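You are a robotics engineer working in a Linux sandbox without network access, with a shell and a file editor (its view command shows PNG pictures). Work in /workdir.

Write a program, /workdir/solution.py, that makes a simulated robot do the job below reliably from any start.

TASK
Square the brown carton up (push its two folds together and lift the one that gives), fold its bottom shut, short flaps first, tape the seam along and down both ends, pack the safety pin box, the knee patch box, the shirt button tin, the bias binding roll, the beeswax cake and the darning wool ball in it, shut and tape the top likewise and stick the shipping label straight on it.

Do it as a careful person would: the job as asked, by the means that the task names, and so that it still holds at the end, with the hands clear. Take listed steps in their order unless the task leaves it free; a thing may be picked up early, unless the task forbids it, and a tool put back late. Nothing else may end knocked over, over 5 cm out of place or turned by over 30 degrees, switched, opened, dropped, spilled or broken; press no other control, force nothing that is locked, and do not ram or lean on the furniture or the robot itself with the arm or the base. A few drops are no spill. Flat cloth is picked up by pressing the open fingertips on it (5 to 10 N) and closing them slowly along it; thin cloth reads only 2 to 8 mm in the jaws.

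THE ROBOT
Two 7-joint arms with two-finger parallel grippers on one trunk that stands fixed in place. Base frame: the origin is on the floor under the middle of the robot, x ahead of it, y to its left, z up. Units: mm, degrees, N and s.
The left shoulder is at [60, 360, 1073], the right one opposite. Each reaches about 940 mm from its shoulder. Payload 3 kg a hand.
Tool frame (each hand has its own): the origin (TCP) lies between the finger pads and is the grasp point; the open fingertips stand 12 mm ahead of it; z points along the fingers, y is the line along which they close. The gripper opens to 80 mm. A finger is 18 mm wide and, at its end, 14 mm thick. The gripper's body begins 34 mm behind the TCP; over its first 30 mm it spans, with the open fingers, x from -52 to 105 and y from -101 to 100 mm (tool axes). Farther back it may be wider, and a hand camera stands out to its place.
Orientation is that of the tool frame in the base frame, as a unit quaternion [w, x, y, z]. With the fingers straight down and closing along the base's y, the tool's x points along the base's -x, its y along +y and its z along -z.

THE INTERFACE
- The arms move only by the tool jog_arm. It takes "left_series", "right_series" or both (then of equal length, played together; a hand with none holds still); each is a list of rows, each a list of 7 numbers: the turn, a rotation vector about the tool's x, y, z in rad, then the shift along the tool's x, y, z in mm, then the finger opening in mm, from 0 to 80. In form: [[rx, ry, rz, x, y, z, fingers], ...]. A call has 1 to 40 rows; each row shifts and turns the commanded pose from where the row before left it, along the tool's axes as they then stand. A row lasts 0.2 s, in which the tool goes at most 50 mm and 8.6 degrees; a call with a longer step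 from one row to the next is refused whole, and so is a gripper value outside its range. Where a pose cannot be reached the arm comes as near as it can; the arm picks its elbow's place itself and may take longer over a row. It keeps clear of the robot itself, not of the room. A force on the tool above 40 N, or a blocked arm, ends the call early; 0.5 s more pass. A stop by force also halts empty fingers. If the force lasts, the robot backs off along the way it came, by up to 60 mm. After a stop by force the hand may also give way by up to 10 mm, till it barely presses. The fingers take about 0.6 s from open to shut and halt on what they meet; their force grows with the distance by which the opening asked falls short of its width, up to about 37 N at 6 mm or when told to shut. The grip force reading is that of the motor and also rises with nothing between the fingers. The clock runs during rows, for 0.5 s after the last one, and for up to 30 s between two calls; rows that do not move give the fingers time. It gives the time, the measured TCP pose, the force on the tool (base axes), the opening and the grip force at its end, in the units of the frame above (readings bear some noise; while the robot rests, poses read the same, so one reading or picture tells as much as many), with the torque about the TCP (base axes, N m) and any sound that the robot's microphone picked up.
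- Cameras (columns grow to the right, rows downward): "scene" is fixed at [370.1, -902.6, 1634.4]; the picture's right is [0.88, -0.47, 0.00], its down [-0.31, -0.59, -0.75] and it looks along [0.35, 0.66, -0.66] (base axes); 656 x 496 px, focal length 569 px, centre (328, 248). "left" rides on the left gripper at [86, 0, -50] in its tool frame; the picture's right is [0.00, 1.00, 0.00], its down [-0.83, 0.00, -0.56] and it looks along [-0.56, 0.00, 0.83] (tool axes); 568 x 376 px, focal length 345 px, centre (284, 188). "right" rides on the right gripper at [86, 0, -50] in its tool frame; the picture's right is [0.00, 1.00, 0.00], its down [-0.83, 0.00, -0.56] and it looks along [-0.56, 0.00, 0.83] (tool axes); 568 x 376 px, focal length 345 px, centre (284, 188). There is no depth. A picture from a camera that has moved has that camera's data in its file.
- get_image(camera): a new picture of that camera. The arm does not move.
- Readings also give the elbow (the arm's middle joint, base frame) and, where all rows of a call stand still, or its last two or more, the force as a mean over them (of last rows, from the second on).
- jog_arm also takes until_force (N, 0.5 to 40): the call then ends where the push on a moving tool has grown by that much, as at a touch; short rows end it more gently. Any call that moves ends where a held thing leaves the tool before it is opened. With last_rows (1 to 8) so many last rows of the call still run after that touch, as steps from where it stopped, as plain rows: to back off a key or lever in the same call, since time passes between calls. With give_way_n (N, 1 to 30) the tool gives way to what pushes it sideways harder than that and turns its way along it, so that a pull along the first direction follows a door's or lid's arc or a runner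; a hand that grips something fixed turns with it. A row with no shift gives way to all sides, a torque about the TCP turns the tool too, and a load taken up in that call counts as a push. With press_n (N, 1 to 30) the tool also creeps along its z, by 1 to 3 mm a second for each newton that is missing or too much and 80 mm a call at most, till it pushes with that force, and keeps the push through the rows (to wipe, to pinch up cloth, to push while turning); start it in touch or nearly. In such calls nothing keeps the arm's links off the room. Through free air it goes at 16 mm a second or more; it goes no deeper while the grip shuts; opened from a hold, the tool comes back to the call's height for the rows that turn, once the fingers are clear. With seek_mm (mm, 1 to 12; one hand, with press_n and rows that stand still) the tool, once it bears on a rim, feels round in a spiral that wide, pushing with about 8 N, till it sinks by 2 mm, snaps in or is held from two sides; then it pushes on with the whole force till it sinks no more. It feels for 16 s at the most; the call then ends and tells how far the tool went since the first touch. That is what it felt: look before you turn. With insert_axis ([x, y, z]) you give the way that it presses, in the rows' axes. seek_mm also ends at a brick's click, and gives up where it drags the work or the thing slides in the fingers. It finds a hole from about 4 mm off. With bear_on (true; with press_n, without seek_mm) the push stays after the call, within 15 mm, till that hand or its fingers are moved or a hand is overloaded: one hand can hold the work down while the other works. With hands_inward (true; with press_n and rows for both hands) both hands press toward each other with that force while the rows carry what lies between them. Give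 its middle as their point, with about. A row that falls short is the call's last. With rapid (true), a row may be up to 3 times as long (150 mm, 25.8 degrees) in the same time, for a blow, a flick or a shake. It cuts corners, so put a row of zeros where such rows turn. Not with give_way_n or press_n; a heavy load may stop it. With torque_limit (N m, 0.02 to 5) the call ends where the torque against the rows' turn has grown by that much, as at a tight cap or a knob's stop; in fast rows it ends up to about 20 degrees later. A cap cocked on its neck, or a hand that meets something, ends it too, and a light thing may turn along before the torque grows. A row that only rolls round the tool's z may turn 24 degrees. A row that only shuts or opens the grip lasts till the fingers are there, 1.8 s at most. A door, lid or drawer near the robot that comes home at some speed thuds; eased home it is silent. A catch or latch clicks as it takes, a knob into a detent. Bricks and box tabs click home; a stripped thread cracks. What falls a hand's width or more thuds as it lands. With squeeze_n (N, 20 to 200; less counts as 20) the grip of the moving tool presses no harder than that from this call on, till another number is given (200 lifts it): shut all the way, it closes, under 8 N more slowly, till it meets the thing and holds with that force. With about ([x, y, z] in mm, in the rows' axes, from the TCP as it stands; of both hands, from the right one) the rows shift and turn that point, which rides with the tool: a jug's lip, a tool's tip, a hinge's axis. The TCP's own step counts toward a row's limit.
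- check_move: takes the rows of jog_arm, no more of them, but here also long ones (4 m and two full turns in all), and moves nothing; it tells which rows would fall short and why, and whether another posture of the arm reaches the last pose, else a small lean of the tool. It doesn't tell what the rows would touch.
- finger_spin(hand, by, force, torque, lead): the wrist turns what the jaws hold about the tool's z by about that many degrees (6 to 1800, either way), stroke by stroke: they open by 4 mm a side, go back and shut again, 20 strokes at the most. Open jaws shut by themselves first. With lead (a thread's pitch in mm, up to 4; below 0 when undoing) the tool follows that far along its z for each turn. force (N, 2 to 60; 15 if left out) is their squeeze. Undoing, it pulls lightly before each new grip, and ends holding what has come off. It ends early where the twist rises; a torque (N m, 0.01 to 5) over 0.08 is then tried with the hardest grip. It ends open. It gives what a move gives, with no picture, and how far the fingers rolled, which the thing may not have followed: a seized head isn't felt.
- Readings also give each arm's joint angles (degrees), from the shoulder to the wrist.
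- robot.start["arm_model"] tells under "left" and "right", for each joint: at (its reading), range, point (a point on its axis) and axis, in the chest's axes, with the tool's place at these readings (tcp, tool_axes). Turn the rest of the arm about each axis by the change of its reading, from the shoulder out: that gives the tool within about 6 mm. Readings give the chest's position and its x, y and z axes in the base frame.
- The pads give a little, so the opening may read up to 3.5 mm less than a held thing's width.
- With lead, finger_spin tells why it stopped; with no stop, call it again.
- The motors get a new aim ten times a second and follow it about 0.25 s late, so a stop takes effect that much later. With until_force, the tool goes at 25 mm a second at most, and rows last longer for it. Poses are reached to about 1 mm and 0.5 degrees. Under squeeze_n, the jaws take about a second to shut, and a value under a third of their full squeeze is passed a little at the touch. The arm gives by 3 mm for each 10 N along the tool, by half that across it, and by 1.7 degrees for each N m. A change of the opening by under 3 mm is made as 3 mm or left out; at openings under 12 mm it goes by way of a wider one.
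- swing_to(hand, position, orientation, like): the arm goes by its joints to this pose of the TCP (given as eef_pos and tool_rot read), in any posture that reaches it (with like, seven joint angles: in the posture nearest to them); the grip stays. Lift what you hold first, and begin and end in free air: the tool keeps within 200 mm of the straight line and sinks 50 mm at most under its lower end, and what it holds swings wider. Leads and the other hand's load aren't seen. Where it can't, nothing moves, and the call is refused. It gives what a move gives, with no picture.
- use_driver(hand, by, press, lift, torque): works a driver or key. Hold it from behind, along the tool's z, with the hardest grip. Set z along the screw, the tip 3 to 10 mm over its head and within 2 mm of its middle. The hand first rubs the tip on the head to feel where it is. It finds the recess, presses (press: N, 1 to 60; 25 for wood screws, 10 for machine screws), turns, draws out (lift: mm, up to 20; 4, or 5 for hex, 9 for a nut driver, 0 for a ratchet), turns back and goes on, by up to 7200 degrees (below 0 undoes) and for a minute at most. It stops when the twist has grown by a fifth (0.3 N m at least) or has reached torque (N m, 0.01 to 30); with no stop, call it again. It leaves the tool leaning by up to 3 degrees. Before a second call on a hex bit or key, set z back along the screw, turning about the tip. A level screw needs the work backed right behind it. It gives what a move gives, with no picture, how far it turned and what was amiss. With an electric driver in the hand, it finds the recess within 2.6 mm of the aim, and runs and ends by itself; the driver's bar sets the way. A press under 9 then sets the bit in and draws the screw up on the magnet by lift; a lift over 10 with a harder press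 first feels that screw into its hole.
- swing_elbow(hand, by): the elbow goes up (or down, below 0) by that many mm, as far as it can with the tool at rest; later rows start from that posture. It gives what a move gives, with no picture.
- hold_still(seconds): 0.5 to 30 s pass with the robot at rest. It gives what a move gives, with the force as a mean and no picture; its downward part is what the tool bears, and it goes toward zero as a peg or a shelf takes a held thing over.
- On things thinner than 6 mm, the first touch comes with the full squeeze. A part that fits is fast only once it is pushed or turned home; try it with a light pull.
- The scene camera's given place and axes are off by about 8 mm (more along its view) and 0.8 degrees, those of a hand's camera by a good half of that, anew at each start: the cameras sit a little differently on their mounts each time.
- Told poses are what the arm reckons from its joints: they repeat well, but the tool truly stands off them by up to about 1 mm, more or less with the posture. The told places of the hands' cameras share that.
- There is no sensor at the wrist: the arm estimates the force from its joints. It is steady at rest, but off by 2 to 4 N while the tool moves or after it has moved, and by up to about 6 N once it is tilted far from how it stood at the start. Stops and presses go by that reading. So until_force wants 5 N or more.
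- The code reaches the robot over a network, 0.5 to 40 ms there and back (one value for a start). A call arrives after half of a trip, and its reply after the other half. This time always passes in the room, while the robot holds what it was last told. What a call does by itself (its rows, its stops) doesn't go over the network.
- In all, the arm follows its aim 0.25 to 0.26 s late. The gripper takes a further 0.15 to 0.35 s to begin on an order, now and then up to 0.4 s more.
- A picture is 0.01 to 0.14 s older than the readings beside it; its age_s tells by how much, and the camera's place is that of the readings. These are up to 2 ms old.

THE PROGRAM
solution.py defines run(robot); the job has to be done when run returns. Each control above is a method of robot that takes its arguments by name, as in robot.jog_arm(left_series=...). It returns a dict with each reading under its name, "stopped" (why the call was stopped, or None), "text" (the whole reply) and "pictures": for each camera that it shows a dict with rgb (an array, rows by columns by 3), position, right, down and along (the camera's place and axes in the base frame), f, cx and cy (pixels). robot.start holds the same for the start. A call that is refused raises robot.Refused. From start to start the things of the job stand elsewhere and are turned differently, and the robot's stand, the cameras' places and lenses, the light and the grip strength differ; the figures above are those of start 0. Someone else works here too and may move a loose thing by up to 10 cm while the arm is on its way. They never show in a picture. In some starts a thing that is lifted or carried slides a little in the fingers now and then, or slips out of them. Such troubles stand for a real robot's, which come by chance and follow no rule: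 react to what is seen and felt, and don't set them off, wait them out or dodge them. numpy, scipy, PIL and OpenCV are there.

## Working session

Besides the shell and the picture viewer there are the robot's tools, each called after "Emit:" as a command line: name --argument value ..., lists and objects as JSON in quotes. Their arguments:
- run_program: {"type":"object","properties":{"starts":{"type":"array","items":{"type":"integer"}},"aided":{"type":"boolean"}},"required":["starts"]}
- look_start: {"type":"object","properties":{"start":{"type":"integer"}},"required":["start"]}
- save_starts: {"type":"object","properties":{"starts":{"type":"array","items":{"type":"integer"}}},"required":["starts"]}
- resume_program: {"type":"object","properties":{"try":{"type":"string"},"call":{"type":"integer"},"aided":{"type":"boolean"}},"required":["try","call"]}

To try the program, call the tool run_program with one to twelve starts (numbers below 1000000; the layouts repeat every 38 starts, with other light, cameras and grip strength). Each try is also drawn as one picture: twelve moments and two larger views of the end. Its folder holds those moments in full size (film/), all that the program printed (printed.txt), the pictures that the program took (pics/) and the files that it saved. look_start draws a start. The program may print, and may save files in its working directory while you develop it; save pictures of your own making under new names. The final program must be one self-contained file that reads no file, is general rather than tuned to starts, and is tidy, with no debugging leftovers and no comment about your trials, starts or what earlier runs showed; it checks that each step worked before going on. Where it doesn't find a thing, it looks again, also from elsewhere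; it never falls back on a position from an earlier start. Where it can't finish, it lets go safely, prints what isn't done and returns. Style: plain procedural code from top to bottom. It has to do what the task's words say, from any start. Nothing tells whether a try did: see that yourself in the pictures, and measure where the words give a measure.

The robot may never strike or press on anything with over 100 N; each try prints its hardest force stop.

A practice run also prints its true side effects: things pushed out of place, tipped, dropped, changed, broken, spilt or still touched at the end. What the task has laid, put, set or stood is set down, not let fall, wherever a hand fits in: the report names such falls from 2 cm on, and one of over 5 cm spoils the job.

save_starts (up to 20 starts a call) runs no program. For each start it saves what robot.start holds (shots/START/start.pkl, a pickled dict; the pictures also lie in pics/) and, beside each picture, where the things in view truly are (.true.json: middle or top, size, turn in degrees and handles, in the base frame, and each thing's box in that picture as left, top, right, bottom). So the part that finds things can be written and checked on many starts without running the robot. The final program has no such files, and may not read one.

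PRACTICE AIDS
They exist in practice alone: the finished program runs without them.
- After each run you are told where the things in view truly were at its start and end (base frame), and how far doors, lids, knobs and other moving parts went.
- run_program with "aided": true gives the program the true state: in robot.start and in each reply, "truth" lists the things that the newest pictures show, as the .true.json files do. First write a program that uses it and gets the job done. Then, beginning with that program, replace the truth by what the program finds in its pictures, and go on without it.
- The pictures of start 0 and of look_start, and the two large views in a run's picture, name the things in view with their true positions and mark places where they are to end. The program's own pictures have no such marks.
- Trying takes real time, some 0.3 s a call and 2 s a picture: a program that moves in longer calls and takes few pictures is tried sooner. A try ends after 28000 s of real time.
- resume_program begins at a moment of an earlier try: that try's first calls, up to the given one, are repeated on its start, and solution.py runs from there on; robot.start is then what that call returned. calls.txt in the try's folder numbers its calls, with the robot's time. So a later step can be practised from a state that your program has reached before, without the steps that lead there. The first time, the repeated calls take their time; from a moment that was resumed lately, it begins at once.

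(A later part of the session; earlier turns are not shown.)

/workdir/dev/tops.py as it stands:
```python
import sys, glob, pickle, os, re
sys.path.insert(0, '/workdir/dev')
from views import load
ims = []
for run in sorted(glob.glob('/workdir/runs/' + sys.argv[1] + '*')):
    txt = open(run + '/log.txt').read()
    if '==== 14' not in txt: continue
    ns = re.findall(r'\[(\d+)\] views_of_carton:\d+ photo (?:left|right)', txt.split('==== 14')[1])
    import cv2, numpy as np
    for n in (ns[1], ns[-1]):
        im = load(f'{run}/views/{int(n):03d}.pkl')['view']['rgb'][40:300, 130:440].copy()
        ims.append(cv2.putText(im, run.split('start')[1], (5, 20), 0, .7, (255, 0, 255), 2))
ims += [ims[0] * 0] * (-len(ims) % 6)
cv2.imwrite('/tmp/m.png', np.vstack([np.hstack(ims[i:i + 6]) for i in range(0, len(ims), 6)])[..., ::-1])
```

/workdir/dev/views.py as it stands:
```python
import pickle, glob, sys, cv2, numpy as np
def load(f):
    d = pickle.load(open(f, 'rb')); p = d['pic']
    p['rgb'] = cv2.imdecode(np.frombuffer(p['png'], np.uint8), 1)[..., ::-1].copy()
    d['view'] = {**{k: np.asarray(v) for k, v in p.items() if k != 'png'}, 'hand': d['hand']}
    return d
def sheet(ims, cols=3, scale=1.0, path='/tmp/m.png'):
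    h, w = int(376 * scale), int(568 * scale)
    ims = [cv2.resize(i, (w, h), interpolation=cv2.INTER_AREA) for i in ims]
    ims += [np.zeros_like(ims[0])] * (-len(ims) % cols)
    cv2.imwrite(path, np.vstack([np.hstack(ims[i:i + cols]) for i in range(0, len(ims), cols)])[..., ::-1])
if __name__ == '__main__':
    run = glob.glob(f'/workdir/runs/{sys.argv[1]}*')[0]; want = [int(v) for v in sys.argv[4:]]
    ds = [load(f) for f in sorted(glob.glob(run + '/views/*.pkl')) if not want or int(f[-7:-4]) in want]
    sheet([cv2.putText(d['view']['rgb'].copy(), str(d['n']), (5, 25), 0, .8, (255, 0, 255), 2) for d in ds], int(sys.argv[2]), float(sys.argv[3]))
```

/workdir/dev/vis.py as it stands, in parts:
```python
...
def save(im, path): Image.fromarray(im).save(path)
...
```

Emit:
run_program --starts '[194,197,200,202,203,204,205,207,209,213,215,220]'

```text
start 194: the program ran to its end; ended at 824 s after 390 calls; force stops 0; side effects: none; picture: runs/114_start194/film.png
truly, at the start (base frame, mm): brown carton middle [672.0, -91.0, 882.0], turned -97.0 degrees; safety pin box middle [698.0, 365.0, 896.0], turned -84.0 degrees; brown carton inside top [633.0, -86.0, 958.0], turned -97.0 degrees; knee patch box middle [702.0, 273.0, 898.0], turned -92.0 degrees; shirt button tin middle [706.0, 181.0, 897.0], turned -84.0 degrees; bias binding roll middle [790.0, 369.0, 899.0], turned -92.0 degrees; beeswax cake middle [794.0, 277.0, 896.0], turned -84.0 degrees; darning wool ball middle [798.0, 185.0, 901.0], turned -92.0 degrees; shipping label middle [621.0, -604.0, 955.0], turned -68.0 degrees; brown carton back bottom flap middle [569.0, -229.0, 891.0], turned to 0.0 degrees (shut 90.0, open 0.0); brown carton right bottom flap middle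 [568.0, -264.0, 884.0], turned to -0.0 degrees (shut 90.0, open 0.0); brown carton front bottom flap middle [589.0, -80.0, 882.0], turned to 0.0 degrees (shut 90.0, open 0.0); brown carton left bottom flap middle [597.0, -46.0, 888.0], turned to 0.0 degrees (shut 90.0, open 0.0); brown carton back wall middle [652.0, -240.0, 891.0], turned to 178.0 degrees (shut 90.0, open 0.0); brown carton left wall middle [676.0, -56.0, 888.0], turned to 2.0 degrees (shut 90.0, open 0.0); order tray middle [748.0, 275.0, 887.0], turned -88.0 degrees
truly, at the end (base frame, mm): brown carton middle [672.0, -15.0, 927.0], turned -83.0 degrees; shipping label middle [595.0, -18.0, 975.0], turned 6.0 degrees; repair ticket middle [570.0, 510.0, 881.0], turned -90.0 degrees; gummed tape dispenser lever middle [705.0, 672.0, 1066.0], turned to -0.0 degrees (shut 0.0, open 65.0); rubber stamp middle [670.0, 510.0, 919.0], turned -90.0 degrees; teal tape gun middle [660.0, -428.0, 909.0], turned -4.0 degrees; label feeder middle [645.0, -594.0, 917.0], turned -68.0 degrees
truly, parts that move: brown carton back bottom flap turns from 90 (shut) to 0 (open) degrees: 0 at the start, -10.6 to 90.3 on the way, 90 at the end; brown carton right bottom flap turns from 90 (shut) to 0 (open) degrees: -0 at the start, -0 to 90 on the way, 89.7 at the end; brown carton front bottom flap turns from 90 (shut) to 0 (open) degrees: 0 at the start, -7 to 90.3 on the way, 90 at the end; brown carton left bottom flap turns from 90 (shut) to 0 (open) degrees: 0 at the start, 0 to 90 on the way, 89.7 at the end; brown carton back wall turns from 90 (shut) to 0 (open) degrees: 178 at the start, 89.5 to 178 on the way, 89.9 at the end; brown carton left wall turns from 90 (shut) to 0 (open) degrees: 2 at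 the start, 2 to 90.5 on the way, 90.1 at the end; brown carton back top flap turns from 90 (shut) to 0 (open) degrees: 0 at the start, -110.1 to 90.3 on the way, 90.3 at the end; gummed tape dispenser lever turns from 0 (shut) to 65 (open) degrees: -0 at the start, -0 to -0 on the way, -0 at the end
ALL DONE

start 197: the program ran to its end; ended at 838 s after 400 calls; force stops 0; side effects: none; picture: runs/114_start197/film.png
truly, at the start (base frame, mm): brown carton middle [685.0, -10.0, 882.0], turned -90.0 degrees; safety pin box middle [737.0, 239.0, 896.0], turned 14.0 degrees; brown carton inside top [645.0, -10.0, 958.0], turned -90.0 degrees; knee patch box middle [827.0, 256.0, 898.0], turned 6.0 degrees; shirt button tin middle [918.0, 272.0, 897.0], turned 14.0 degrees; bias binding roll middle [720.0, 330.0, 899.0], turned 6.0 degrees; beeswax cake middle [811.0, 346.0, 896.0], turned 14.0 degrees; darning wool ball middle [901.0, 363.0, 901.0], turned 6.0 degrees; shipping label middle [634.0, -510.0, 955.0], turned -90.0 degrees; brown carton back bottom flap middle [601.0, -160.0, 891.0], turned to 0.0 degrees (shut 90.0, open 0.0); brown carton right bottom flap middle [605.0, -195.0, 884.0], turned to -0.0 degrees (shut 90.0, open 0.0); brown carton back wall middle [685.0, -160.0, 891.0], turned to 178.0 degrees (shut 90.0, open 0.0); brown carton right wall middle [685.0, -195.0, 884.0], turned to 2.0 degrees (shut 90.0, open 0.0); brown carton front bottom flap middle [601.0, -10.0, 882.0], turned to 0.0 degrees (shut 90.0, open 0.0); teal tape gun middle [710.0, -370.0, 909.0], turned 0.0 degrees; brown carton right top flap middle [765.0, -195.0, 884.0], turned to -0.0 degrees (shut 90.0, open 0.0)
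truly, at the end (base frame, mm): brown carton middle [682.0, -4.0, 927.0], turned -84.0 degrees; shipping label middle [607.0, -14.0, 975.0], turned 6.0 degrees; label feeder middle [660.0, -510.0, 917.0], turned -90.0 degrees; repair ticket middle [620.0, 560.0, 881.0], turned -90.0 degrees
truly, parts that move: brown carton back bottom flap turns from 90 (shut) to 0 (open) degrees: 0 at the start, -10.8 to 90.3 on the way, 90 at the end; brown carton right bottom flap turns from 90 (shut) to 0 (open) degrees: -0 at the start, -0 to 90 on the way, 89.7 at the end; brown carton back wall turns from 90 (shut) to 0 (open) degrees: 178 at the start, 90.1 to 178 on the way, 90.4 at the end; brown carton right wall turns from 90 (shut) to 0 (open) degrees: 2 at the start, 2 to 89.9 on the way, 89.6 at the end; brown carton front bottom flap turns from 90 (shut) to 0 (open) degrees: 0 at the start, -6.9 to 90.3 on the way, 90 at the end; brown carton right top flap turns from 90 (shut) to 0 (open) degrees: -0 at the start, -47.6 to 90 on the way, 90 at the end; brown carton back top flap turns from 90 (shut) to 0 (open) degrees: 0 at the start, -110.1 to 90.3 on the way, 90.3 at the end; brown carton left wall turns from 90 (shut) to 0 (open) degrees: 2 at the start, 2 to 89.9 on the way, 89.6 at the end
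ALL DONE

start 200: the program ran to its end; ended at 856 s after 403 calls; force stops 0; side effects: none; picture: runs/114_start200/film.png
truly, at the start (base frame, mm): brown carton middle [603.0, 37.0, 882.0], turned -98.0 degrees; safety pin box middle [723.0, 326.0, 896.0], turned 170.0 degrees; brown carton inside top [564.0, 42.0, 958.0], turned -98.0 degrees; knee patch box middle [634.0, 349.0, 898.0], turned 162.0 degrees; shirt button tin middle [545.0, 372.0, 897.0], turned 170.0 degrees; bias binding roll middle [701.0, 237.0, 899.0], turned 162.0 degrees; beeswax cake middle [611.0, 260.0, 896.0], turned 170.0 degrees; darning wool ball middle [522.0, 283.0, 901.0], turned 162.0 degrees; shipping label middle [559.0, -489.0, 955.0], turned -72.0 degrees; brown carton back top flap middle [665.0, -124.0, 891.0], turned to 0.0 degrees (shut 90.0, open 0.0); brown carton back wall middle [582.0, -112.0, 891.0], turned to 178.0 degrees (shut 90.0, open 0.0); brown carton right wall middle [577.0, -147.0, 884.0], turned to 2.0 degrees (shut 90.0, open 0.0); teal tape gun middle [610.0, -319.0, 909.0], turned 0.0 degrees; brown carton back bottom flap middle [499.0, -100.0, 891.0], turned to 0.0 degrees (shut 90.0, open 0.0); brown carton right bottom flap middle [498.0, -135.0, 884.0], turned to -0.0 degrees (shut 90.0, open 0.0); brown carton front top flap middle [686.0, 25.0, 882.0], turned to 0.0 degrees (shut 90.0, open 0.0)
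truly, at the end (base frame, mm): brown carton middle [671.0, 9.0, 927.0], turned -83.0 degrees; shipping label middle [594.0, -2.0, 975.0], turned 7.0 degrees; label feeder middle [584.0, -481.0, 917.0], turned -72.0 degrees; teal tape gun middle [610.0, -318.0, 909.0], turned 0.0 degrees; repair ticket middle [520.0, 610.0, 881.0], turned -90.0 degrees; rubber stamp middle [620.0, 610.0, 919.0], turned -90.0 degrees; order tray middle [623.0, 304.0, 887.0], turned 166.0 degrees; button packet middle [510.0, -670.0, 883.0], turned -90.0 degrees; gummed tape dispenser lever middle [655.0, 772.0, 1066.0], turned to -0.0 degrees (shut 0.0, open 65.0)
truly, parts that move: brown carton back top flap turns from 90 (shut) to 0 (open) degrees: 0 at the start, -110.3 to 90.3 on the way, 90.3 at the end; brown carton back wall turns from 90 (shut) to 0 (open) degrees: 178 at the start, 89.7 to 178 on the way, 90.1 at the end; brown carton right wall turns from 90 (shut) to 0 (open) degrees: 2 at the start, 2 to 90.4 on the way, 89.9 at the end; brown carton back bottom flap turns from 90 (shut) to 0 (open) degrees: 0 at the start, -11.8 to 90.3 on the way, 90 at the end; brown carton right bottom flap turns from 90 (shut) to 0 (open) degrees: -0 at the start, -0 to 90 on the way, 89.7 at the end; brown carton front top flap turns from 90 (shut) to 0 (open) degrees: 0 at the start, -108.6 to 90.3 on the way, 90.3 at the end; gummed tape dispenser lever turns from 0 (shut) to 65 (open) degrees: -0 at the start, -0 to -0 on the way, -0 at the end; brown carton right top flap turns from 90 (shut) to 0 (open) degrees: -0 at the start, -47.5 to 90 on the way, 90 at the end
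ALL DONE

start 202: the program ran to its end; ended at 828 s after 396 calls; force stops 0; side effects: none; picture: runs/114_start202/film.png
truly, at the start (base frame, mm): brown carton middle [548.0, -1.0, 882.0], turned -82.0 degrees; safety pin box middle [579.0, 362.0, 896.0], turned -41.0 degrees; brown carton inside top [509.0, -7.0, 958.0], turned -82.0 degrees; knee patch box middle [644.0, 296.0, 898.0], turned -49.0 degrees; shirt button tin middle [709.0, 231.0, 897.0], turned -41.0 degrees; bias binding roll middle [645.0, 426.0, 899.0], turned -49.0 degrees; beeswax cake middle [709.0, 361.0, 896.0], turned -41.0 degrees; darning wool ball middle [774.0, 295.0, 901.0], turned -49.0 degrees; shipping label middle [589.0, -507.0, 955.0], turned -67.0 degrees; brown carton back top flap middle [653.0, -137.0, 891.0], turned to 0.0 degrees (shut 90.0, open 0.0); brown carton back wall middle [570.0, -149.0, 891.0], turned to 178.0 degrees (shut 90.0, open 0.0); brown carton right wall middle [575.0, -184.0, 884.0], turned to 2.0 degrees (shut 90.0, open 0.0); order tray middle [677.0, 329.0, 887.0], turned -45.0 degrees; brown carton front top flap middle [631.0, 11.0, 882.0], turned to 0.0 degrees (shut 90.0, open 0.0); teal tape gun middle [611.0, -323.0, 909.0], turned 4.0 degrees; brown carton back bottom flap middle [487.0, -161.0, 891.0], turned to 0.0 degrees (shut 90.0, open 0.0)
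truly, at the end (base frame, mm): brown carton middle [672.0, 5.0, 927.0], turned -83.0 degrees; shipping label middle [596.0, -6.0, 975.0], turned 6.0 degrees; label feeder middle [613.0, -497.0, 917.0], turned -67.0 degrees; repair ticket middle [520.0, 610.0, 881.0], turned -90.0 degrees; teal tape gun middle [619.0, -323.0, 909.0], turned 3.0 degrees; rubber stamp middle [620.0, 610.0, 919.0], turned -90.0 degrees; button packet middle [510.0, -670.0, 883.0], turned -90.0 degrees; order tray middle [677.0, 329.0, 887.0], turned -45.0 degrees; gummed tape dispenser lever middle [655.0, 772.0, 1066.0], turned to -0.0 degrees (shut 0.0, open 65.0)
truly, parts that move: brown carton back top flap turns from 90 (shut) to 0 (open) degrees: 0 at the start, -109.4 to 90.3 on the way, 90.3 at the end; brown carton back wall turns from 90 (shut) to 0 (open) degrees: 178 at the start, 89.6 to 178 on the way, 90 at the end; brown carton right wall turns from 90 (shut) to 0 (open) degrees: 2 at the start, 2 to 90.4 on the way, 90 at the end; brown carton front top flap turns from 90 (shut) to 0 (open) degrees: 0 at the start, -108.5 to 90.3 on the way, 90.3 at the end; brown carton back bottom flap turns from 90 (shut) to 0 (open) degrees: 0 at the start, -12.1 to 90.3 on the way, 90 at the end; brown carton left top flap turns from 90 (shut) to 0 (open) degrees: 0 at the start, -46.9 to 90 on the way, 90 at the end; brown carton right bottom flap turns from 90 (shut) to 0 (open) degrees: -0 at the start, -0 to 90 on the way, 89.7 at the end; brown carton front bottom flap turns from 90 (shut) to 0 (open) degrees: 0 at the start, -6.6 to 90.3 on the way, 90 at the end
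ALL DONE

start 203: the program ran to its end; ended at 823 s after 387 calls; force stops 0; side effects: none; picture: runs/114_start203/film.png
truly, at the start (base frame, mm): brown carton middle [554.0, 33.0, 882.0], turned -63.0 degrees; safety pin box middle [758.0, 421.0, 896.0], turned -143.0 degrees; brown carton inside top [519.0, 15.0, 958.0], turned -63.0 degrees; knee patch box middle [681.0, 371.0, 898.0], turned -151.0 degrees; shirt button tin middle [604.0, 321.0, 897.0], turned -143.0 degrees; bias binding roll middle [808.0, 344.0, 899.0], turned -151.0 degrees; beeswax cake middle [731.0, 294.0, 896.0], turned -143.0 degrees; darning wool ball middle [654.0, 243.0, 901.0], turned -151.0 degrees; shipping label middle [582.0, -505.0, 955.0], turned -111.0 degrees; order tray middle [706.0, 332.0, 887.0], turned -147.0 degrees; brown carton back bottom flap middle [549.0, -139.0, 891.0], turned to 0.0 degrees (shut 90.0, open 0.0); brown carton right bottom flap middle [568.0, -168.0, 884.0], turned to -0.0 degrees (shut 90.0, open 0.0); brown carton left top flap middle [609.0, 101.0, 888.0], turned to 0.0 degrees (shut 90.0, open 0.0); brown carton back wall middle [623.0, -100.0, 891.0], turned to 178.0 degrees (shut 90.0, open 0.0); brown carton right wall middle [639.0, -132.0, 884.0], turned to 2.0 degrees (shut 90.0, open 0.0); brown carton left wall middle [538.0, 64.0, 888.0], turned to 2.0 degrees (shut 90.0, open 0.0)
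truly, at the end (base frame, mm): brown carton middle [670.0, -5.0, 927.0], turned -83.0 degrees; shipping label middle [593.0, -14.0, 975.0], turned 7.0 degrees; label feeder middle [607.0, -515.0, 917.0], turned -111.0 degrees; teal tape gun middle [616.0, -337.0, 909.0], turned 7.0 degrees; repair ticket middle [520.0, 610.0, 881.0], turned -90.0 degrees; rubber stamp middle [620.0, 610.0, 919.0], turned -90.0 degrees; button packet middle [510.0, -670.0, 883.0], turned -90.0 degrees; gummed tape dispenser lever middle [655.0, 772.0, 1066.0], turned to -0.0 degrees (shut 0.0, open 65.0)
truly, parts that move: brown carton back bottom flap turns from 90 (shut) to 0 (open) degrees: 0 at the start, -10.1 to 90.3 on the way, 90 at the end; brown carton right bottom flap turns from 90 (shut) to 0 (open) degrees: -0 at the start, -0 to 90 on the way, 89.7 at the end; brown carton left top flap turns from 90 (shut) to 0 (open) degrees: 0 at the start, -46.9 to 90 on the way, 90 at the end; brown carton back wall turns from 90 (shut) to 0 (open) degrees: 178 at the start, 89.6 to 178 on the way, 90 at the end; brown carton right wall turns from 90 (shut) to 0 (open) degrees: 2 at the start, 2 to 90.4 on the way, 90 at the end; brown carton left wall turns from 90 (shut) to 0 (open) degrees: 2 at the start, 2 to 90.4 on the way, 90 at the end; brown carton back top flap turns from 90 (shut) to 0 (open) degrees: 0 at the start, -110.1 to 90.3 on the way, 90.3 at the end; brown carton front bottom flap turns from 90 (shut) to 0 (open) degrees: 0 at the start, -6.7 to 90.3 on the way, 90 at the end
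ALL DONE

start 204: the program ran to its end; ended at 845 s after 387 calls; force stops 0; side effects: none; picture: runs/114_start204/film.png
truly, at the start (base frame, mm): brown carton middle [535.0, 40.0, 882.0], turned -90.0 degrees; safety pin box middle [463.0, 239.0, 896.0], turned 4.0 degrees; brown carton inside top [495.0, 40.0, 958.0], turned -90.0 degrees; knee patch box middle [555.0, 239.0, 898.0], turned -4.0 degrees; shirt button tin middle [647.0, 239.0, 897.0], turned 4.0 degrees; bias binding roll middle [463.0, 331.0, 899.0], turned -4.0 degrees; beeswax cake middle [555.0, 331.0, 896.0], turned 4.0 degrees; darning wool ball middle [647.0, 331.0, 901.0], turned -4.0 degrees; shipping label middle [484.0, -460.0, 955.0], turned -90.0 degrees; brown carton back wall middle [535.0, -110.0, 891.0], turned to 178.0 degrees (shut 90.0, open 0.0); brown carton back top flap middle [619.0, -110.0, 891.0], turned to 0.0 degrees (shut 90.0, open 0.0); brown carton right wall middle [535.0, -145.0, 884.0], turned to 2.0 degrees (shut 90.0, open 0.0); brown carton back bottom flap middle [451.0, -110.0, 891.0], turned to 0.0 degrees (shut 90.0, open 0.0); brown carton right top flap middle [615.0, -145.0, 884.0], turned to -0.0 degrees (shut 90.0, open 0.0); brown carton front top flap middle [619.0, 40.0, 882.0], turned to 0.0 degrees (shut 90.0, open 0.0); brown carton left wall middle [535.0, 75.0, 888.0], turned to 2.0 degrees (shut 90.0, open 0.0)
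truly, at the end (base frame, mm): brown carton middle [672.0, 4.0, 927.0], turned -83.0 degrees; shipping label middle [594.0, -2.0, 975.0], turned 7.0 degrees; label feeder middle [510.0, -460.0, 917.0], turned -90.0 degrees; teal tape gun middle [560.0, -324.0, 909.0], turned 0.0 degrees; repair ticket middle [470.0, 610.0, 881.0], turned -90.0 degrees; rubber stamp middle [570.0, 610.0, 919.0], turned -90.0 degrees; order tray middle [555.0, 284.0, 887.0], turned 0.0 degrees; button packet middle [460.0, -670.0, 883.0], turned -90.0 degrees
truly, parts that move: brown carton back wall turns from 90 (shut) to 0 (open) degrees: 178 at the start, 89.6 to 178 on the way, 90 at the end; brown carton back top flap turns from 90 (shut) to 0 (open) degrees: 0 at the start, -110 to 90.3 on the way, 90.3 at the end; brown carton right wall turns from 90 (shut) to 0 (open) degrees: 2 at the start, 2 to 90.4 on the way, 90 at the end; brown carton back bottom flap turns from 90 (shut) to 0 (open) degrees: 0 at the start, -11.2 to 90 on the way, 90 at the end; brown carton right top flap turns from 90 (shut) to 0 (open) degrees: -0 at the start, -47.4 to 90 on the way, 90 at the end; brown carton front top flap turns from 90 (shut) to 0 (open) degrees: 0 at the start, -108.9 to 90.3 on the way, 90.3 at the end; brown carton left wall turns from 90 (shut) to 0 (open) degrees: 2 at the start, 2 to 90.4 on the way, 90 at the end; brown carton left top flap turns from 90 (shut) to 0 (open) degrees: 0 at the start, -47.5 to 90 on the way, 90 at the end
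ALL DONE

start 205: the program ran to its end; ended at 839 s after 396 calls; force stops 0; side effects: none; picture: runs/114_start205/film.png
truly, at the start (base frame, mm): brown carton middle [578.0, 26.0, 882.0], turned -72.0 degrees; safety pin box middle [594.0, 458.0, 896.0], turned -96.0 degrees; brown carton inside top [540.0, 14.0, 958.0], turned -72.0 degrees; knee patch box middle [579.0, 367.0, 898.0], turned -104.0 degrees; shirt button tin middle [563.0, 276.0, 897.0], turned -96.0 degrees; bias binding roll middle [685.0, 442.0, 899.0], turned -104.0 degrees; beeswax cake middle [670.0, 352.0, 896.0], turned -96.0 degrees; darning wool ball middle [654.0, 261.0, 901.0], turned -104.0 degrees; shipping label middle [567.0, -489.0, 955.0], turned -97.0 degrees; order tray middle [624.0, 359.0, 887.0], turned -100.0 degrees; rubber stamp middle [620.0, 610.0, 919.0], turned -90.0 degrees; brown carton back bottom flap middle [543.0, -142.0, 891.0], turned to 0.0 degrees (shut 90.0, open 0.0); repair ticket middle [520.0, 610.0, 881.0], turned -90.0 degrees; brown carton back wall middle [623.0, -117.0, 891.0], turned to 178.0 degrees (shut 90.0, open 0.0); brown carton front bottom flap middle [498.0, 1.0, 882.0], turned to 0.0 degrees (shut 90.0, open 0.0); brown carton left bottom flap middle [491.0, 35.0, 888.0], turned to 0.0 degrees (shut 90.0, open 0.0)
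truly, at the end (base frame, mm): brown carton middle [669.0, 7.0, 927.0], turned -82.0 degrees; shipping label middle [593.0, -3.0, 975.0], turned 7.0 degrees; label feeder middle [593.0, -492.0, 917.0], turned -97.0 degrees; teal tape gun middle [599.0, -317.0, 909.0], turned -4.0 degrees; repair ticket middle [520.0, 610.0, 881.0], turned -90.0 degrees; order tray middle [624.0, 359.0, 887.0], turned -100.0 degrees; rubber stamp middle [620.0, 610.0, 919.0], turned -90.0 degrees; button packet middle [510.0, -670.0, 883.0], turned -90.0 degrees; gummed tape dispenser lever middle [655.0, 772.0, 1066.0], turned to -0.0 degrees (shut 0.0, open 65.0)
truly, parts that move: brown carton back bottom flap turns from 90 (shut) to 0 (open) degrees: 0 at the start, -10.2 to 90.3 on the way, 90 at the end; brown carton back wall turns from 90 (shut) to 0 (open) degrees: 178 at the start, 89.6 to 178 on the way, 90 at the end; brown carton front bottom flap turns from 90 (shut) to 0 (open) degrees: 0 at the start, -7.3 to 90.3 on the way, 90 at the end; brown carton left bottom flap turns from 90 (shut) to 0 (open) degrees: 0 at the start, 0 to 90 on the way, 89.7 at the end; brown carton left wall turns from 90 (shut) to 0 (open) degrees: 2 at the start, 2 to 90.4 on the way, 90 at the end; brown carton back top flap turns from 90 (shut) to 0 (open) degrees: 0 at the start, -109.4 to 90.3 on the way, 90.3 at the end; brown carton front top flap turns from 90 (shut) to 0 (open) degrees: 0 at the start, -109 to 90.3 on the way, 90.3 at the end; gummed tape dispenser lever turns from 0 (shut) to 65 (open) degrees: -0 at the start, -0 to -0 on the way, -0 at the end
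ALL DONE

start 207: the program ran to its end; ended at 954 s after 456 calls; force stops 0; side effects: none; picture: runs/114_start207/film.png
truly, at the start (base frame, mm): brown carton middle [690.0, -13.0, 882.0], turned -60.0 degrees; safety pin box middle [820.0, 352.0, 896.0], turned -164.0 degrees; brown carton inside top [656.0, -33.0, 958.0], turned -60.0 degrees; knee patch box middle [730.0, 333.0, 898.0], turned -172.0 degrees; shirt button tin middle [640.0, 314.0, 897.0], turned -164.0 degrees; bias binding roll middle [839.0, 262.0, 899.0], turned -172.0 degrees; beeswax cake middle [749.0, 243.0, 896.0], turned -164.0 degrees; darning wool ball middle [659.0, 224.0, 901.0], turned -172.0 degrees; shipping label middle [687.0, -560.0, 955.0], turned -73.0 degrees; brown carton front bottom flap middle [617.0, -55.0, 882.0], turned to 0.0 degrees (shut 90.0, open 0.0); brown carton left bottom flap middle [603.0, -23.0, 888.0], turned to 0.0 degrees (shut 90.0, open 0.0); brown carton back bottom flap middle [693.0, -184.0, 891.0], turned to 0.0 degrees (shut 90.0, open 0.0); brown carton left wall middle [672.0, 18.0, 888.0], turned to 2.0 degrees (shut 90.0, open 0.0); brown carton right bottom flap middle [714.0, -213.0, 884.0], turned to -0.0 degrees (shut 90.0, open 0.0); brown carton back wall middle [765.0, -142.0, 891.0], turned to 178.0 degrees (shut 90.0, open 0.0); order tray middle [740.0, 288.0, 887.0], turned -168.0 degrees
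truly, at the end (base frame, mm): brown carton middle [685.0, -3.0, 927.0], turned -84.0 degrees; shipping label middle [609.0, -15.0, 975.0], turned 6.0 degrees; repair ticket middle [620.0, 560.0, 881.0], turned -90.0 degrees; label feeder middle [712.0, -552.0, 917.0], turned -73.0 degrees
truly, parts that move: brown carton front bottom flap turns from 90 (shut) to 0 (open) degrees: 0 at the start, -7.7 to 90.3 on the way, 90 at the end; brown carton left bottom flap turns from 90 (shut) to 0 (open) degrees: 0 at the start, 0 to 90 on the way, 89.7 at the end; brown carton back bottom flap turns from 90 (shut) to 0 (open) degrees: 0 at the start, -11.2 to 90.3 on the way, 90 at the end; brown carton left wall turns from 90 (shut) to 0 (open) degrees: 2 at the start, 2 to 90.2 on the way, 89.5 at the end; brown carton right bottom flap turns from 90 (shut) to 0 (open) degrees: -0 at the start, -0 to 90 on the way, 89.7 at the end; brown carton back wall turns from 90 (shut) to 0 (open) degrees: 178 at the start, 89.8 to 178 on the way, 90.5 at the end; brown carton left top flap turns from 90 (shut) to 0 (open) degrees: 0 at the start, -47.9 to 90 on the way, 90 at the end; brown carton back top flap turns from 90 (shut) to 0 (open) degrees: 0 at the start, -109.5 to 90.3 on the way, 90.3 at the end
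Once more: the tape gun slipped out of the fingers.
Once more: the tape gun slipped out of the fingers.
ALL DONE

start 209: the program ran to its end; ended at 831 s after 393 calls; force stops 0; side effects: none; picture: runs/114_start209/film.png
truly, at the start (base frame, mm): brown carton middle [625.0, -80.0, 882.0], turned -104.0 degrees; safety pin box middle [697.0, 162.0, 896.0], turned 23.0 degrees; brown carton inside top [587.0, -70.0, 958.0], turned -104.0 degrees; knee patch box middle [784.0, 192.0, 898.0], turned 15.0 degrees; shirt button tin middle [871.0, 222.0, 897.0], turned 23.0 degrees; bias binding roll middle [667.0, 249.0, 899.0], turned 15.0 degrees; beeswax cake middle [754.0, 279.0, 896.0], turned 23.0 degrees; darning wool ball middle [841.0, 309.0, 901.0], turned 15.0 degrees; shipping label middle [541.0, -574.0, 955.0], turned -93.0 degrees; brown carton back top flap middle [671.0, -245.0, 891.0], turned to 0.0 degrees (shut 90.0, open 0.0); brown carton back wall middle [590.0, -225.0, 891.0], turned to 178.0 degrees (shut 90.0, open 0.0); brown carton right top flap middle [659.0, -278.0, 884.0], turned to -0.0 degrees (shut 90.0, open 0.0); brown carton right wall middle [581.0, -260.0, 884.0], turned to 2.0 degrees (shut 90.0, open 0.0); repair ticket middle [570.0, 510.0, 881.0], turned -90.0 degrees; rubber stamp middle [670.0, 510.0, 919.0], turned -90.0 degrees; teal tape gun middle [660.0, -420.0, 909.0], turned 0.0 degrees
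truly, at the end (base frame, mm): brown carton middle [671.0, -40.0, 927.0], turned -86.0 degrees; shipping label middle [594.0, -47.0, 975.0], turned 4.0 degrees; label feeder middle [567.0, -575.0, 917.0], turned -93.0 degrees; repair ticket middle [570.0, 510.0, 881.0], turned -90.0 degrees; teal tape gun middle [660.0, -420.0, 909.0], turned 0.0 degrees; brown carton right top flap middle [600.0, -119.0, 969.0], turned to 90.0 degrees (shut 90.0, open 0.0); brown carton right wall middle [603.0, -157.0, 927.0], turned to 90.0 degrees (shut 90.0, open 0.0)
truly, parts that move: brown carton back top flap turns from 90 (shut) to 0 (open) degrees: 0 at the start, -109.9 to 90.3 on the way, 90.3 at the end; brown carton back wall turns from 90 (shut) to 0 (open) degrees: 178 at the start, 89.6 to 178 on the way, 90 at the end; brown carton right top flap turns from 90 (shut) to 0 (open) degrees: -0 at the start, -47.1 to 90 on the way, 90 at the end; brown carton right wall turns from 90 (shut) to 0 (open) degrees: 2 at the start, 2 to 90.4 on the way, 90 at the end; brown carton back bottom flap turns from 90 (shut) to 0 (open) degrees: 0 at the start, -10 to 90.3 on the way, 90 at the end; brown carton right bottom flap turns from 90 (shut) to 0 (open) degrees: -0 at the start, -0 to 90 on the way, 89.7 at the end; gummed tape dispenser lever turns from 0 (shut) to 65 (open) degrees: -0 at the start, -0 to -0 on the way, -0 at the end; brown carton left top flap turns from 90 (shut) to 0 (open) degrees: 0 at the start, -47.4 to 90 on the way, 90 at the end
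ALL DONE

start 213: the program ran to its end; ended at 832 s after 397 calls; force stops 0; side effects: none; picture: runs/114_start213/film.png
truly, at the start (base frame, mm): brown carton middle [605.0, 81.0, 882.0], turned -79.0 degrees; safety pin box middle [783.0, 406.0, 896.0], turned -166.0 degrees; brown carton inside top [566.0, 73.0, 958.0], turned -79.0 degrees; knee patch box middle [692.0, 391.0, 898.0], turned -174.0 degrees; shirt button tin middle [601.0, 376.0, 897.0], turned -166.0 degrees; bias binding roll middle [798.0, 316.0, 899.0], turned -174.0 degrees; beeswax cake middle [707.0, 300.0, 896.0], turned -166.0 degrees; darning wool ball middle [617.0, 285.0, 901.0], turned -174.0 degrees; shipping label middle [488.0, -450.0, 955.0], turned -84.0 degrees; brown carton back bottom flap middle [552.0, -82.0, 891.0], turned to 0.0 degrees (shut 90.0, open 0.0); brown carton back wall middle [634.0, -66.0, 891.0], turned to 178.0 degrees (shut 90.0, open 0.0); brown carton back top flap middle [716.0, -50.0, 891.0], turned to 0.0 degrees (shut 90.0, open 0.0); brown carton front bottom flap middle [523.0, 65.0, 882.0], turned to 0.0 degrees (shut 90.0, open 0.0); brown carton left bottom flap middle [520.0, 100.0, 888.0], turned to 0.0 degrees (shut 90.0, open 0.0); brown carton left wall middle [598.0, 115.0, 888.0], turned to 2.0 degrees (shut 90.0, open 0.0); order tray middle [700.0, 346.0, 887.0], turned -170.0 degrees
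truly, at the end (base frame, mm): brown carton middle [671.0, 33.0, 927.0], turned -80.0 degrees; shipping label middle [595.0, 20.0, 975.0], turned 9.0 degrees; label feeder middle [514.0, -448.0, 917.0], turned -84.0 degrees; button packet middle [510.0, -620.0, 883.0], turned -90.0 degrees; teal tape gun middle [642.0, -293.0, 909.0], turned -4.0 degrees
truly, parts that move: brown carton back bottom flap turns from 90 (shut) to 0 (open) degrees: 0 at the start, -10 to 90.3 on the way, 90 at the end; brown carton back wall turns from 90 (shut) to 0 (open) degrees: 178 at the start, 89.6 to 178 on the way, 90 at the end; brown carton back top flap turns from 90 (shut) to 0 (open) degrees: 0 at the start, -110.2 to 90.3 on the way, 90.3 at the end; brown carton front bottom flap turns from 90 (shut) to 0 (open) degrees: 0 at the start, -6.9 to 90.3 on the way, 90 at the end; brown carton left bottom flap turns from 90 (shut) to 0 (open) degrees: 0 at the start, 0 to 90 on the way, 89.7 at the end; brown carton left wall turns from 90 (shut) to 0 (open) degrees: 2 at the start, 2 to 90.4 on the way, 90 at the end; brown carton front top flap turns from 90 (shut) to 0 (open) degrees: 0 at the start, -108.4 to 90.3 on the way, 90.3 at the end; brown carton right top flap turns from 90 (shut) to 0 (open) degrees: -0 at the start, -47.5 to 90 on the way, 90 at the end
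ALL DONE

start 215: the program ran to its end; ended at 925 s after 435 calls; force stops 0; side effects: none; picture: runs/114_start215/film.png
truly, at the start (base frame, mm): brown carton middle [648.0, -60.0, 882.0], turned -36.0 degrees; safety pin box middle [776.0, 262.0, 896.0], turned 178.0 degrees; brown carton inside top [625.0, -92.0, 958.0], turned -36.0 degrees; knee patch box middle [685.0, 271.0, 898.0], turned 170.0 degrees; shirt button tin middle [593.0, 281.0, 897.0], turned 178.0 degrees; bias binding roll middle [767.0, 170.0, 899.0], turned 170.0 degrees; beeswax cake middle [675.0, 180.0, 896.0], turned 178.0 degrees; darning wool ball middle [584.0, 190.0, 901.0], turned 170.0 degrees; shipping label middle [541.0, -579.0, 955.0], turned -92.0 degrees; brown carton left bottom flap middle [573.0, -105.0, 888.0], turned to 0.0 degrees (shut 90.0, open 0.0); brown carton front bottom flap middle [599.0, -128.0, 882.0], turned to 0.0 degrees (shut 90.0, open 0.0); brown carton back bottom flap middle [721.0, -216.0, 891.0], turned to 0.0 degrees (shut 90.0, open 0.0); brown carton left wall middle [619.0, -40.0, 888.0], turned to 2.0 degrees (shut 90.0, open 0.0); brown carton back wall middle [770.0, -148.0, 891.0], turned to 178.0 degrees (shut 90.0, open 0.0); brown carton left top flap middle [666.0, 25.0, 888.0], turned to 0.0 degrees (shut 90.0, open 0.0); brown carton front top flap middle [697.0, 8.0, 882.0], turned to 0.0 degrees (shut 90.0, open 0.0)
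truly, at the end (base frame, mm): brown carton middle [672.0, -14.0, 927.0], turned -84.0 degrees; shipping label middle [598.0, -17.0, 975.0], turned 6.0 degrees; label feeder middle [567.0, -579.0, 917.0], turned -92.0 degrees; teal tape gun middle [669.0, -433.0, 909.0], turned -2.0 degrees
truly, parts that move: brown carton left bottom flap turns from 90 (shut) to 0 (open) degrees: 0 at the start, 0 to 90 on the way, 89.7 at the end; brown carton front bottom flap turns from 90 (shut) to 0 (open) degrees: 0 at the start, -6.9 to 90.3 on the way, 90 at the end; brown carton back bottom flap turns from 90 (shut) to 0 (open) degrees: 0 at the start, -10.8 to 90.3 on the way, 90 at the end; brown carton left wall turns from 90 (shut) to 0 (open) degrees: 2 at the start, 2 to 90.4 on the way, 90.1 at the end; brown carton back wall turns from 90 (shut) to 0 (open) degrees: 178 at the start, 89.6 to 178 on the way, 89.9 at the end; brown carton left top flap turns from 90 (shut) to 0 (open) degrees: 0 at the start, -47.4 to 90 on the way, 90 at the end; brown carton front top flap turns from 90 (shut) to 0 (open) degrees: 0 at the start, -109.2 to 90.3 on the way, 90.3 at the end; brown carton back top flap turns from 90 (shut) to 0 (open) degrees: 0 at the start, -109.4 to 90.3 on the way, 90.3 at the end
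ALL DONE

start 220: the program ran to its end; ended at 834 s after 397 calls; force stops 0; side effects: none; picture: runs/114_start220/film.png
truly, at the start (base frame, mm): brown carton middle [589.0, -96.0, 882.0], turned -88.0 degrees; safety pin box middle [526.0, 208.0, 896.0], turned 7.0 degrees; brown carton inside top [549.0, -98.0, 958.0], turned -88.0 degrees; knee patch box middle [618.0, 213.0, 898.0], turned -1.0 degrees; shirt button tin middle [709.0, 218.0, 897.0], turned 7.0 degrees; bias binding roll middle [521.0, 300.0, 899.0], turned -1.0 degrees; beeswax cake middle [613.0, 305.0, 896.0], turned 7.0 degrees; darning wool ball middle [705.0, 310.0, 901.0], turned -1.0 degrees; brown carton back wall middle [595.0, -246.0, 891.0], turned to 178.0 degrees (shut 90.0, open 0.0); brown carton back bottom flap middle [512.0, -250.0, 891.0], turned to 0.0 degrees (shut 90.0, open 0.0); brown carton front bottom flap middle [505.0, -100.0, 882.0], turned to 0.0 degrees (shut 90.0, open 0.0); brown carton left wall middle [587.0, -61.0, 888.0], turned to 2.0 degrees (shut 90.0, open 0.0); brown carton left bottom flap middle [508.0, -65.0, 888.0], turned to 0.0 degrees (shut 90.0, open 0.0); brown carton back top flap middle [679.0, -242.0, 891.0], turned to 0.0 degrees (shut 90.0, open 0.0); brown carton front top flap middle [673.0, -93.0, 882.0], turned to 0.0 degrees (shut 90.0, open 0.0); brown carton left top flap middle [667.0, -58.0, 888.0], turned to 0.0 degrees (shut 90.0, open 0.0)
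truly, at the end (base frame, mm): brown carton middle [671.0, -1.0, 927.0], turned -82.0 degrees; shipping label middle [597.0, -10.0, 975.0], turned 8.0 degrees; label feeder middle [511.0, -593.0, 917.0], turned -92.0 degrees; teal tape gun middle [625.0, -422.0, 909.0], turned -4.0 degrees; order tray middle [615.0, 256.0, 887.0], turned 3.0 degrees
truly, parts that move: brown carton back wall turns from 90 (shut) to 0 (open) degrees: 178 at the start, 89.6 to 178 on the way, 90 at the end; brown carton back bottom flap turns from 90 (shut) to 0 (open) degrees: 0 at the start, -10.7 to 90.3 on the way, 90 at the end; brown carton front bottom flap turns from 90 (shut) to 0 (open) degrees: 0 at the start, -7.2 to 90.3 on the way, 90 at the end; brown carton left wall turns from 90 (shut) to 0 (open) degrees: 2 at the start, 2 to 90.5 on the way, 90 at the end; brown carton left bottom flap turns from 90 (shut) to 0 (open) degrees: 0 at the start, 0 to 90 on the way, 89.7 at the end; brown carton back top flap turns from 90 (shut) to 0 (open) degrees: 0 at the start, -110.6 to 90.3 on the way, 90.3 at the end; brown carton front top flap turns from 90 (shut) to 0 (open) degrees: 0 at the start, -109.3 to 90.3 on the way, 90.3 at the end; brown carton left top flap turns from 90 (shut) to 0 (open) degrees: 0 at the start, -47.7 to 90 on the way, 90 at the end
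ALL DONE
```

```bash
cd /workdir/dev; OMP_NUM_THREADS=1 python3 walls.py 114; python3 -c "
from PIL import Image
im=Image.open('/tmp/m.png'); im.resize((im.width*2//3, im.height*2//3)).save('/tmp/walls.png')"; OMP_NUM_THREADS=1 python3 tops.py 114; cd ..; for s in 207 215; do echo == $s; grep -E "====|   gun |find tape|BACK|left the tool|None" runs/114_start$s/log.txt | cut -c1-150; done; cat dev/packs.py | head -20
```

```text
== 207
==== 0 finding the things call 0 cpu 0 0
   find tape gun [ 722.7 -370.8   -8.8] true None
   find label [ 687.2 -560.3   17. ] true None
   find tray [740.6 286.5  11.8] true None
   find safety pin box [821.8 349.9  16.8] true None
   find knee patch box [731.5 331.6   7.6] true None
   find shirt button tin [641.1 312.8  -0. ] true None
   find bias binding roll [841.2 260.5   0. ] true None
   find beeswax cake [750.5 240.7  16.9] true None
   find darning wool ball [660.4 222.1  -0. ] true None
==== 1 squaring the carton up call 28 cpu 8 [727.9 -77.9  29.9]
   find flat carton [725.2 -77.1  26.4] true None
   find flat carton [723.  -76.1  21.6] true None
   find flat carton [722.6 -75.9  18.4] true None
   find flat carton [722.9 -76.4  15.8] true None
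==== 2 standing it on end call 86 cpu 18 [ 729.2 -103.1   15.1]
==== 3 folding the bottom call 95 cpu 20 [614.  -10.    4.8]
==== 4 taping the bottom call 124 cpu 21 [614.4 -11.6   4.7]
   find tape gun [ 723.6 -370.    -9.7] true None
[134] take_gun:1232 jog t=277 |r 676,-380,1023.0 F=0.4,0.7,-1.1 g=0.0 <stopped in row 4 (right hand): the held thing left the tool>
   find tape gun [ 719.8 -383.8    4.2] true None
   find tape gun [ 719.8 -383.2    3.8] true None
==== 5 laying it on its side call 184 cpu 26 [602.7 -12.   12.6]
==== 6 standing it upright call 197 cpu 27 [667.8  -5.5   4.8]
==== 7 opening the short flaps call 210 cpu 30 [600.  -10.    4.8]
==== 8 turning it for packing call 219 cpu 31 [600.8 -11.    4.1]
==== 9 opening the long flaps call 231 cpu 32 [600. -65.  55.]
==== 10 packing call 245 cpu 33 [600.9 -65.6  54.7]
   find safety pin box [821.8 349.   15.5] true None
   find knee patch box [731.6 329.9   7.3] true None
   find shirt button tin [641.1 311.1  -0. ] true None
   find bias binding roll [840.5 258.7   0. ] true None
   find beeswax cake [749.4 244.2  14.2] true None
   find darning wool ball [658.1 224.1   0. ] true None
==== 11 raising the long flaps call 318 cpu 39 [600.9 -65.6  54.7]
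==== 12 folding the top call 327 cpu 40 [601.1 -65.7  54.7]
==== 13 taping the top call 361 cpu 41 [614.4 -11.6   4.9]
   find tape gun [ 724.  -369.8  -10.5] true None
[371] take_gun:1232 jog t=779 |r 676,-380,1015.3 F=-0.2,0.8,-0.9 g=0.0 <stopped in row 3 (right hand): the held thing left the tool>
   find tape gun [ 721.7 -374.7   -9.4] true None
   find tape gun [ 721.1 -374.4   -9.7] true None
==== 14 labelling call 423 cpu 46 [609.  -14.9   6.1]
   find label [ 688.8 -560.7   16.8] true None
== 215
==== 0 finding the things call 0 cpu 0 0
   find tape gun [ 6.678e+02 -4.328e+02 -4.000e-01] true None
   find label [ 541.1 -577.8   -2.2] true None
   find tray [679.7 226.9  -6.2] true None
   find safety pin box [777.3 262.2  -2. ] true None
   find knee patch box [685.4 272.5 -10. ] true None
   find shirt button tin [593.4 282.5  -0. ] true None
   find bias binding roll [767.  170.5   0. ] true None
   find beeswax cake [675.1 180.2  -8.5] true None
   find darning wool ball [584.1 190.3  -0. ] true None
==== 1 squaring the carton up call 28 cpu 8 [ 708.4 -102.7   54.1]
   find flat carton [ 712.9 -111.    38.6] true None
   find flat carton [ 717.  -113.7   31. ] true None
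   find flat carton [ 717.1 -114.2   26.8] true None
   find flat carton [ 718.  -115.    23.3] true None
   find flat carton [ 716.9 -115.7   21.1] true None
==== 2 standing it on end call 96 cpu 22 [ 726.1 -140.4   20.6]
==== 3 folding the bottom call 105 cpu 23 [600.  -15.    4.3]
==== 4 taping the bottom call 134 cpu 24 [602.4 -19.3   4.4]
   find tape gun [ 668.1 -431.9   -1.1] true None
==== 5 laying it on its side call 180 cpu 26 [590.6 -20.1  10.3]
==== 6 standing it upright call 193 cpu 27 [653.8 -10.9   4.3]
==== 7 opening the short flaps call 206 cpu 30 [600.  -15.    4.3]
==== 8 turning it for packing call 215 cpu 35 [601.  -16.6   4.1]
==== 9 opening the long flaps call 227 cpu 36 [ 600. -125.   55.]
==== 10 packing call 241 cpu 38 [ 600.7 -123.4   55.5]
   find safety pin box [777.6 261.2  -2. ] true None
   find knee patch box [685.9 270.8 -10.6] true None
   find shirt button tin [594.3 280.9  -0. ] true None
   find bias binding roll [767.7 169.8   0. ] true None
   find beeswax cake [676.6 179.7  -2.4] true None
   find darning wool ball [585.2 188.9   0. ] true None
==== 11 raising the long flaps call 314 cpu 44 [ 600.7 -123.4   55.5]
==== 12 folding the top call 323 cpu 45 [ 599.8 -124.2   55.5]
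==== 13 taping the top call 358 cpu 46 [599.8 -15.5   4.6]
   find tape gun [ 669.5 -430.9   -1.5] true None
==== 14 labelling call 402 cpu 48 [594.5 -16.6   6.2]
   find label [ 542.3 -577.6   -2. ] true None
import sys; sys.path.insert(0,'/workdir/dev')
from ways import *
def info(p):
    gun, tray = obstacles(); items = np.array([state[name][:2] for name in ITEMS])
    return f"{str(p):17s} gun{clearance(gun, p, vec(-147, -115), vec(147, 115)):4.0f} tray{clearance(tray, p, vec(-105, -115), vec(105, 115)):4.0f} items{flap_room(items, p):4.0f} far{stretch('left', p, 725):3.0f}"
def new_place(work):
    gun, tray = obstacles()
    items = np.array([state[name][:2] for name in ITEMS])
    def merit(place):
        room = min(clearance(things, place, -half, half) for things, half in ((gun, vec(147, 115)), (tray, vec(100, 115))))
        return 10 * min(room, 8) + min(flap_room(items, place), 115) + place[1] / 10 - 3 * stretch("left", place, 725) - abs(place[0] - 600) / 4
    return max((vec(x, y, 55) for x in np.arange(max(state["edge"] + 50, 540), 700, 10) for y in work[1] - np.arange(-20, 200, 5)), key=merit)
def job(s):
    T, flat = setup(s); w = working_place()
    return f"{s:2d} e{state['edge']} w{str(w):17s} {info(packing_place(w))} | {info(new_place(w))}"
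if __name__ == '__main__':
    from multiprocessing import Pool
    print("\n".join(Pool(2).map(job, eval(sys.argv[1]))))
```

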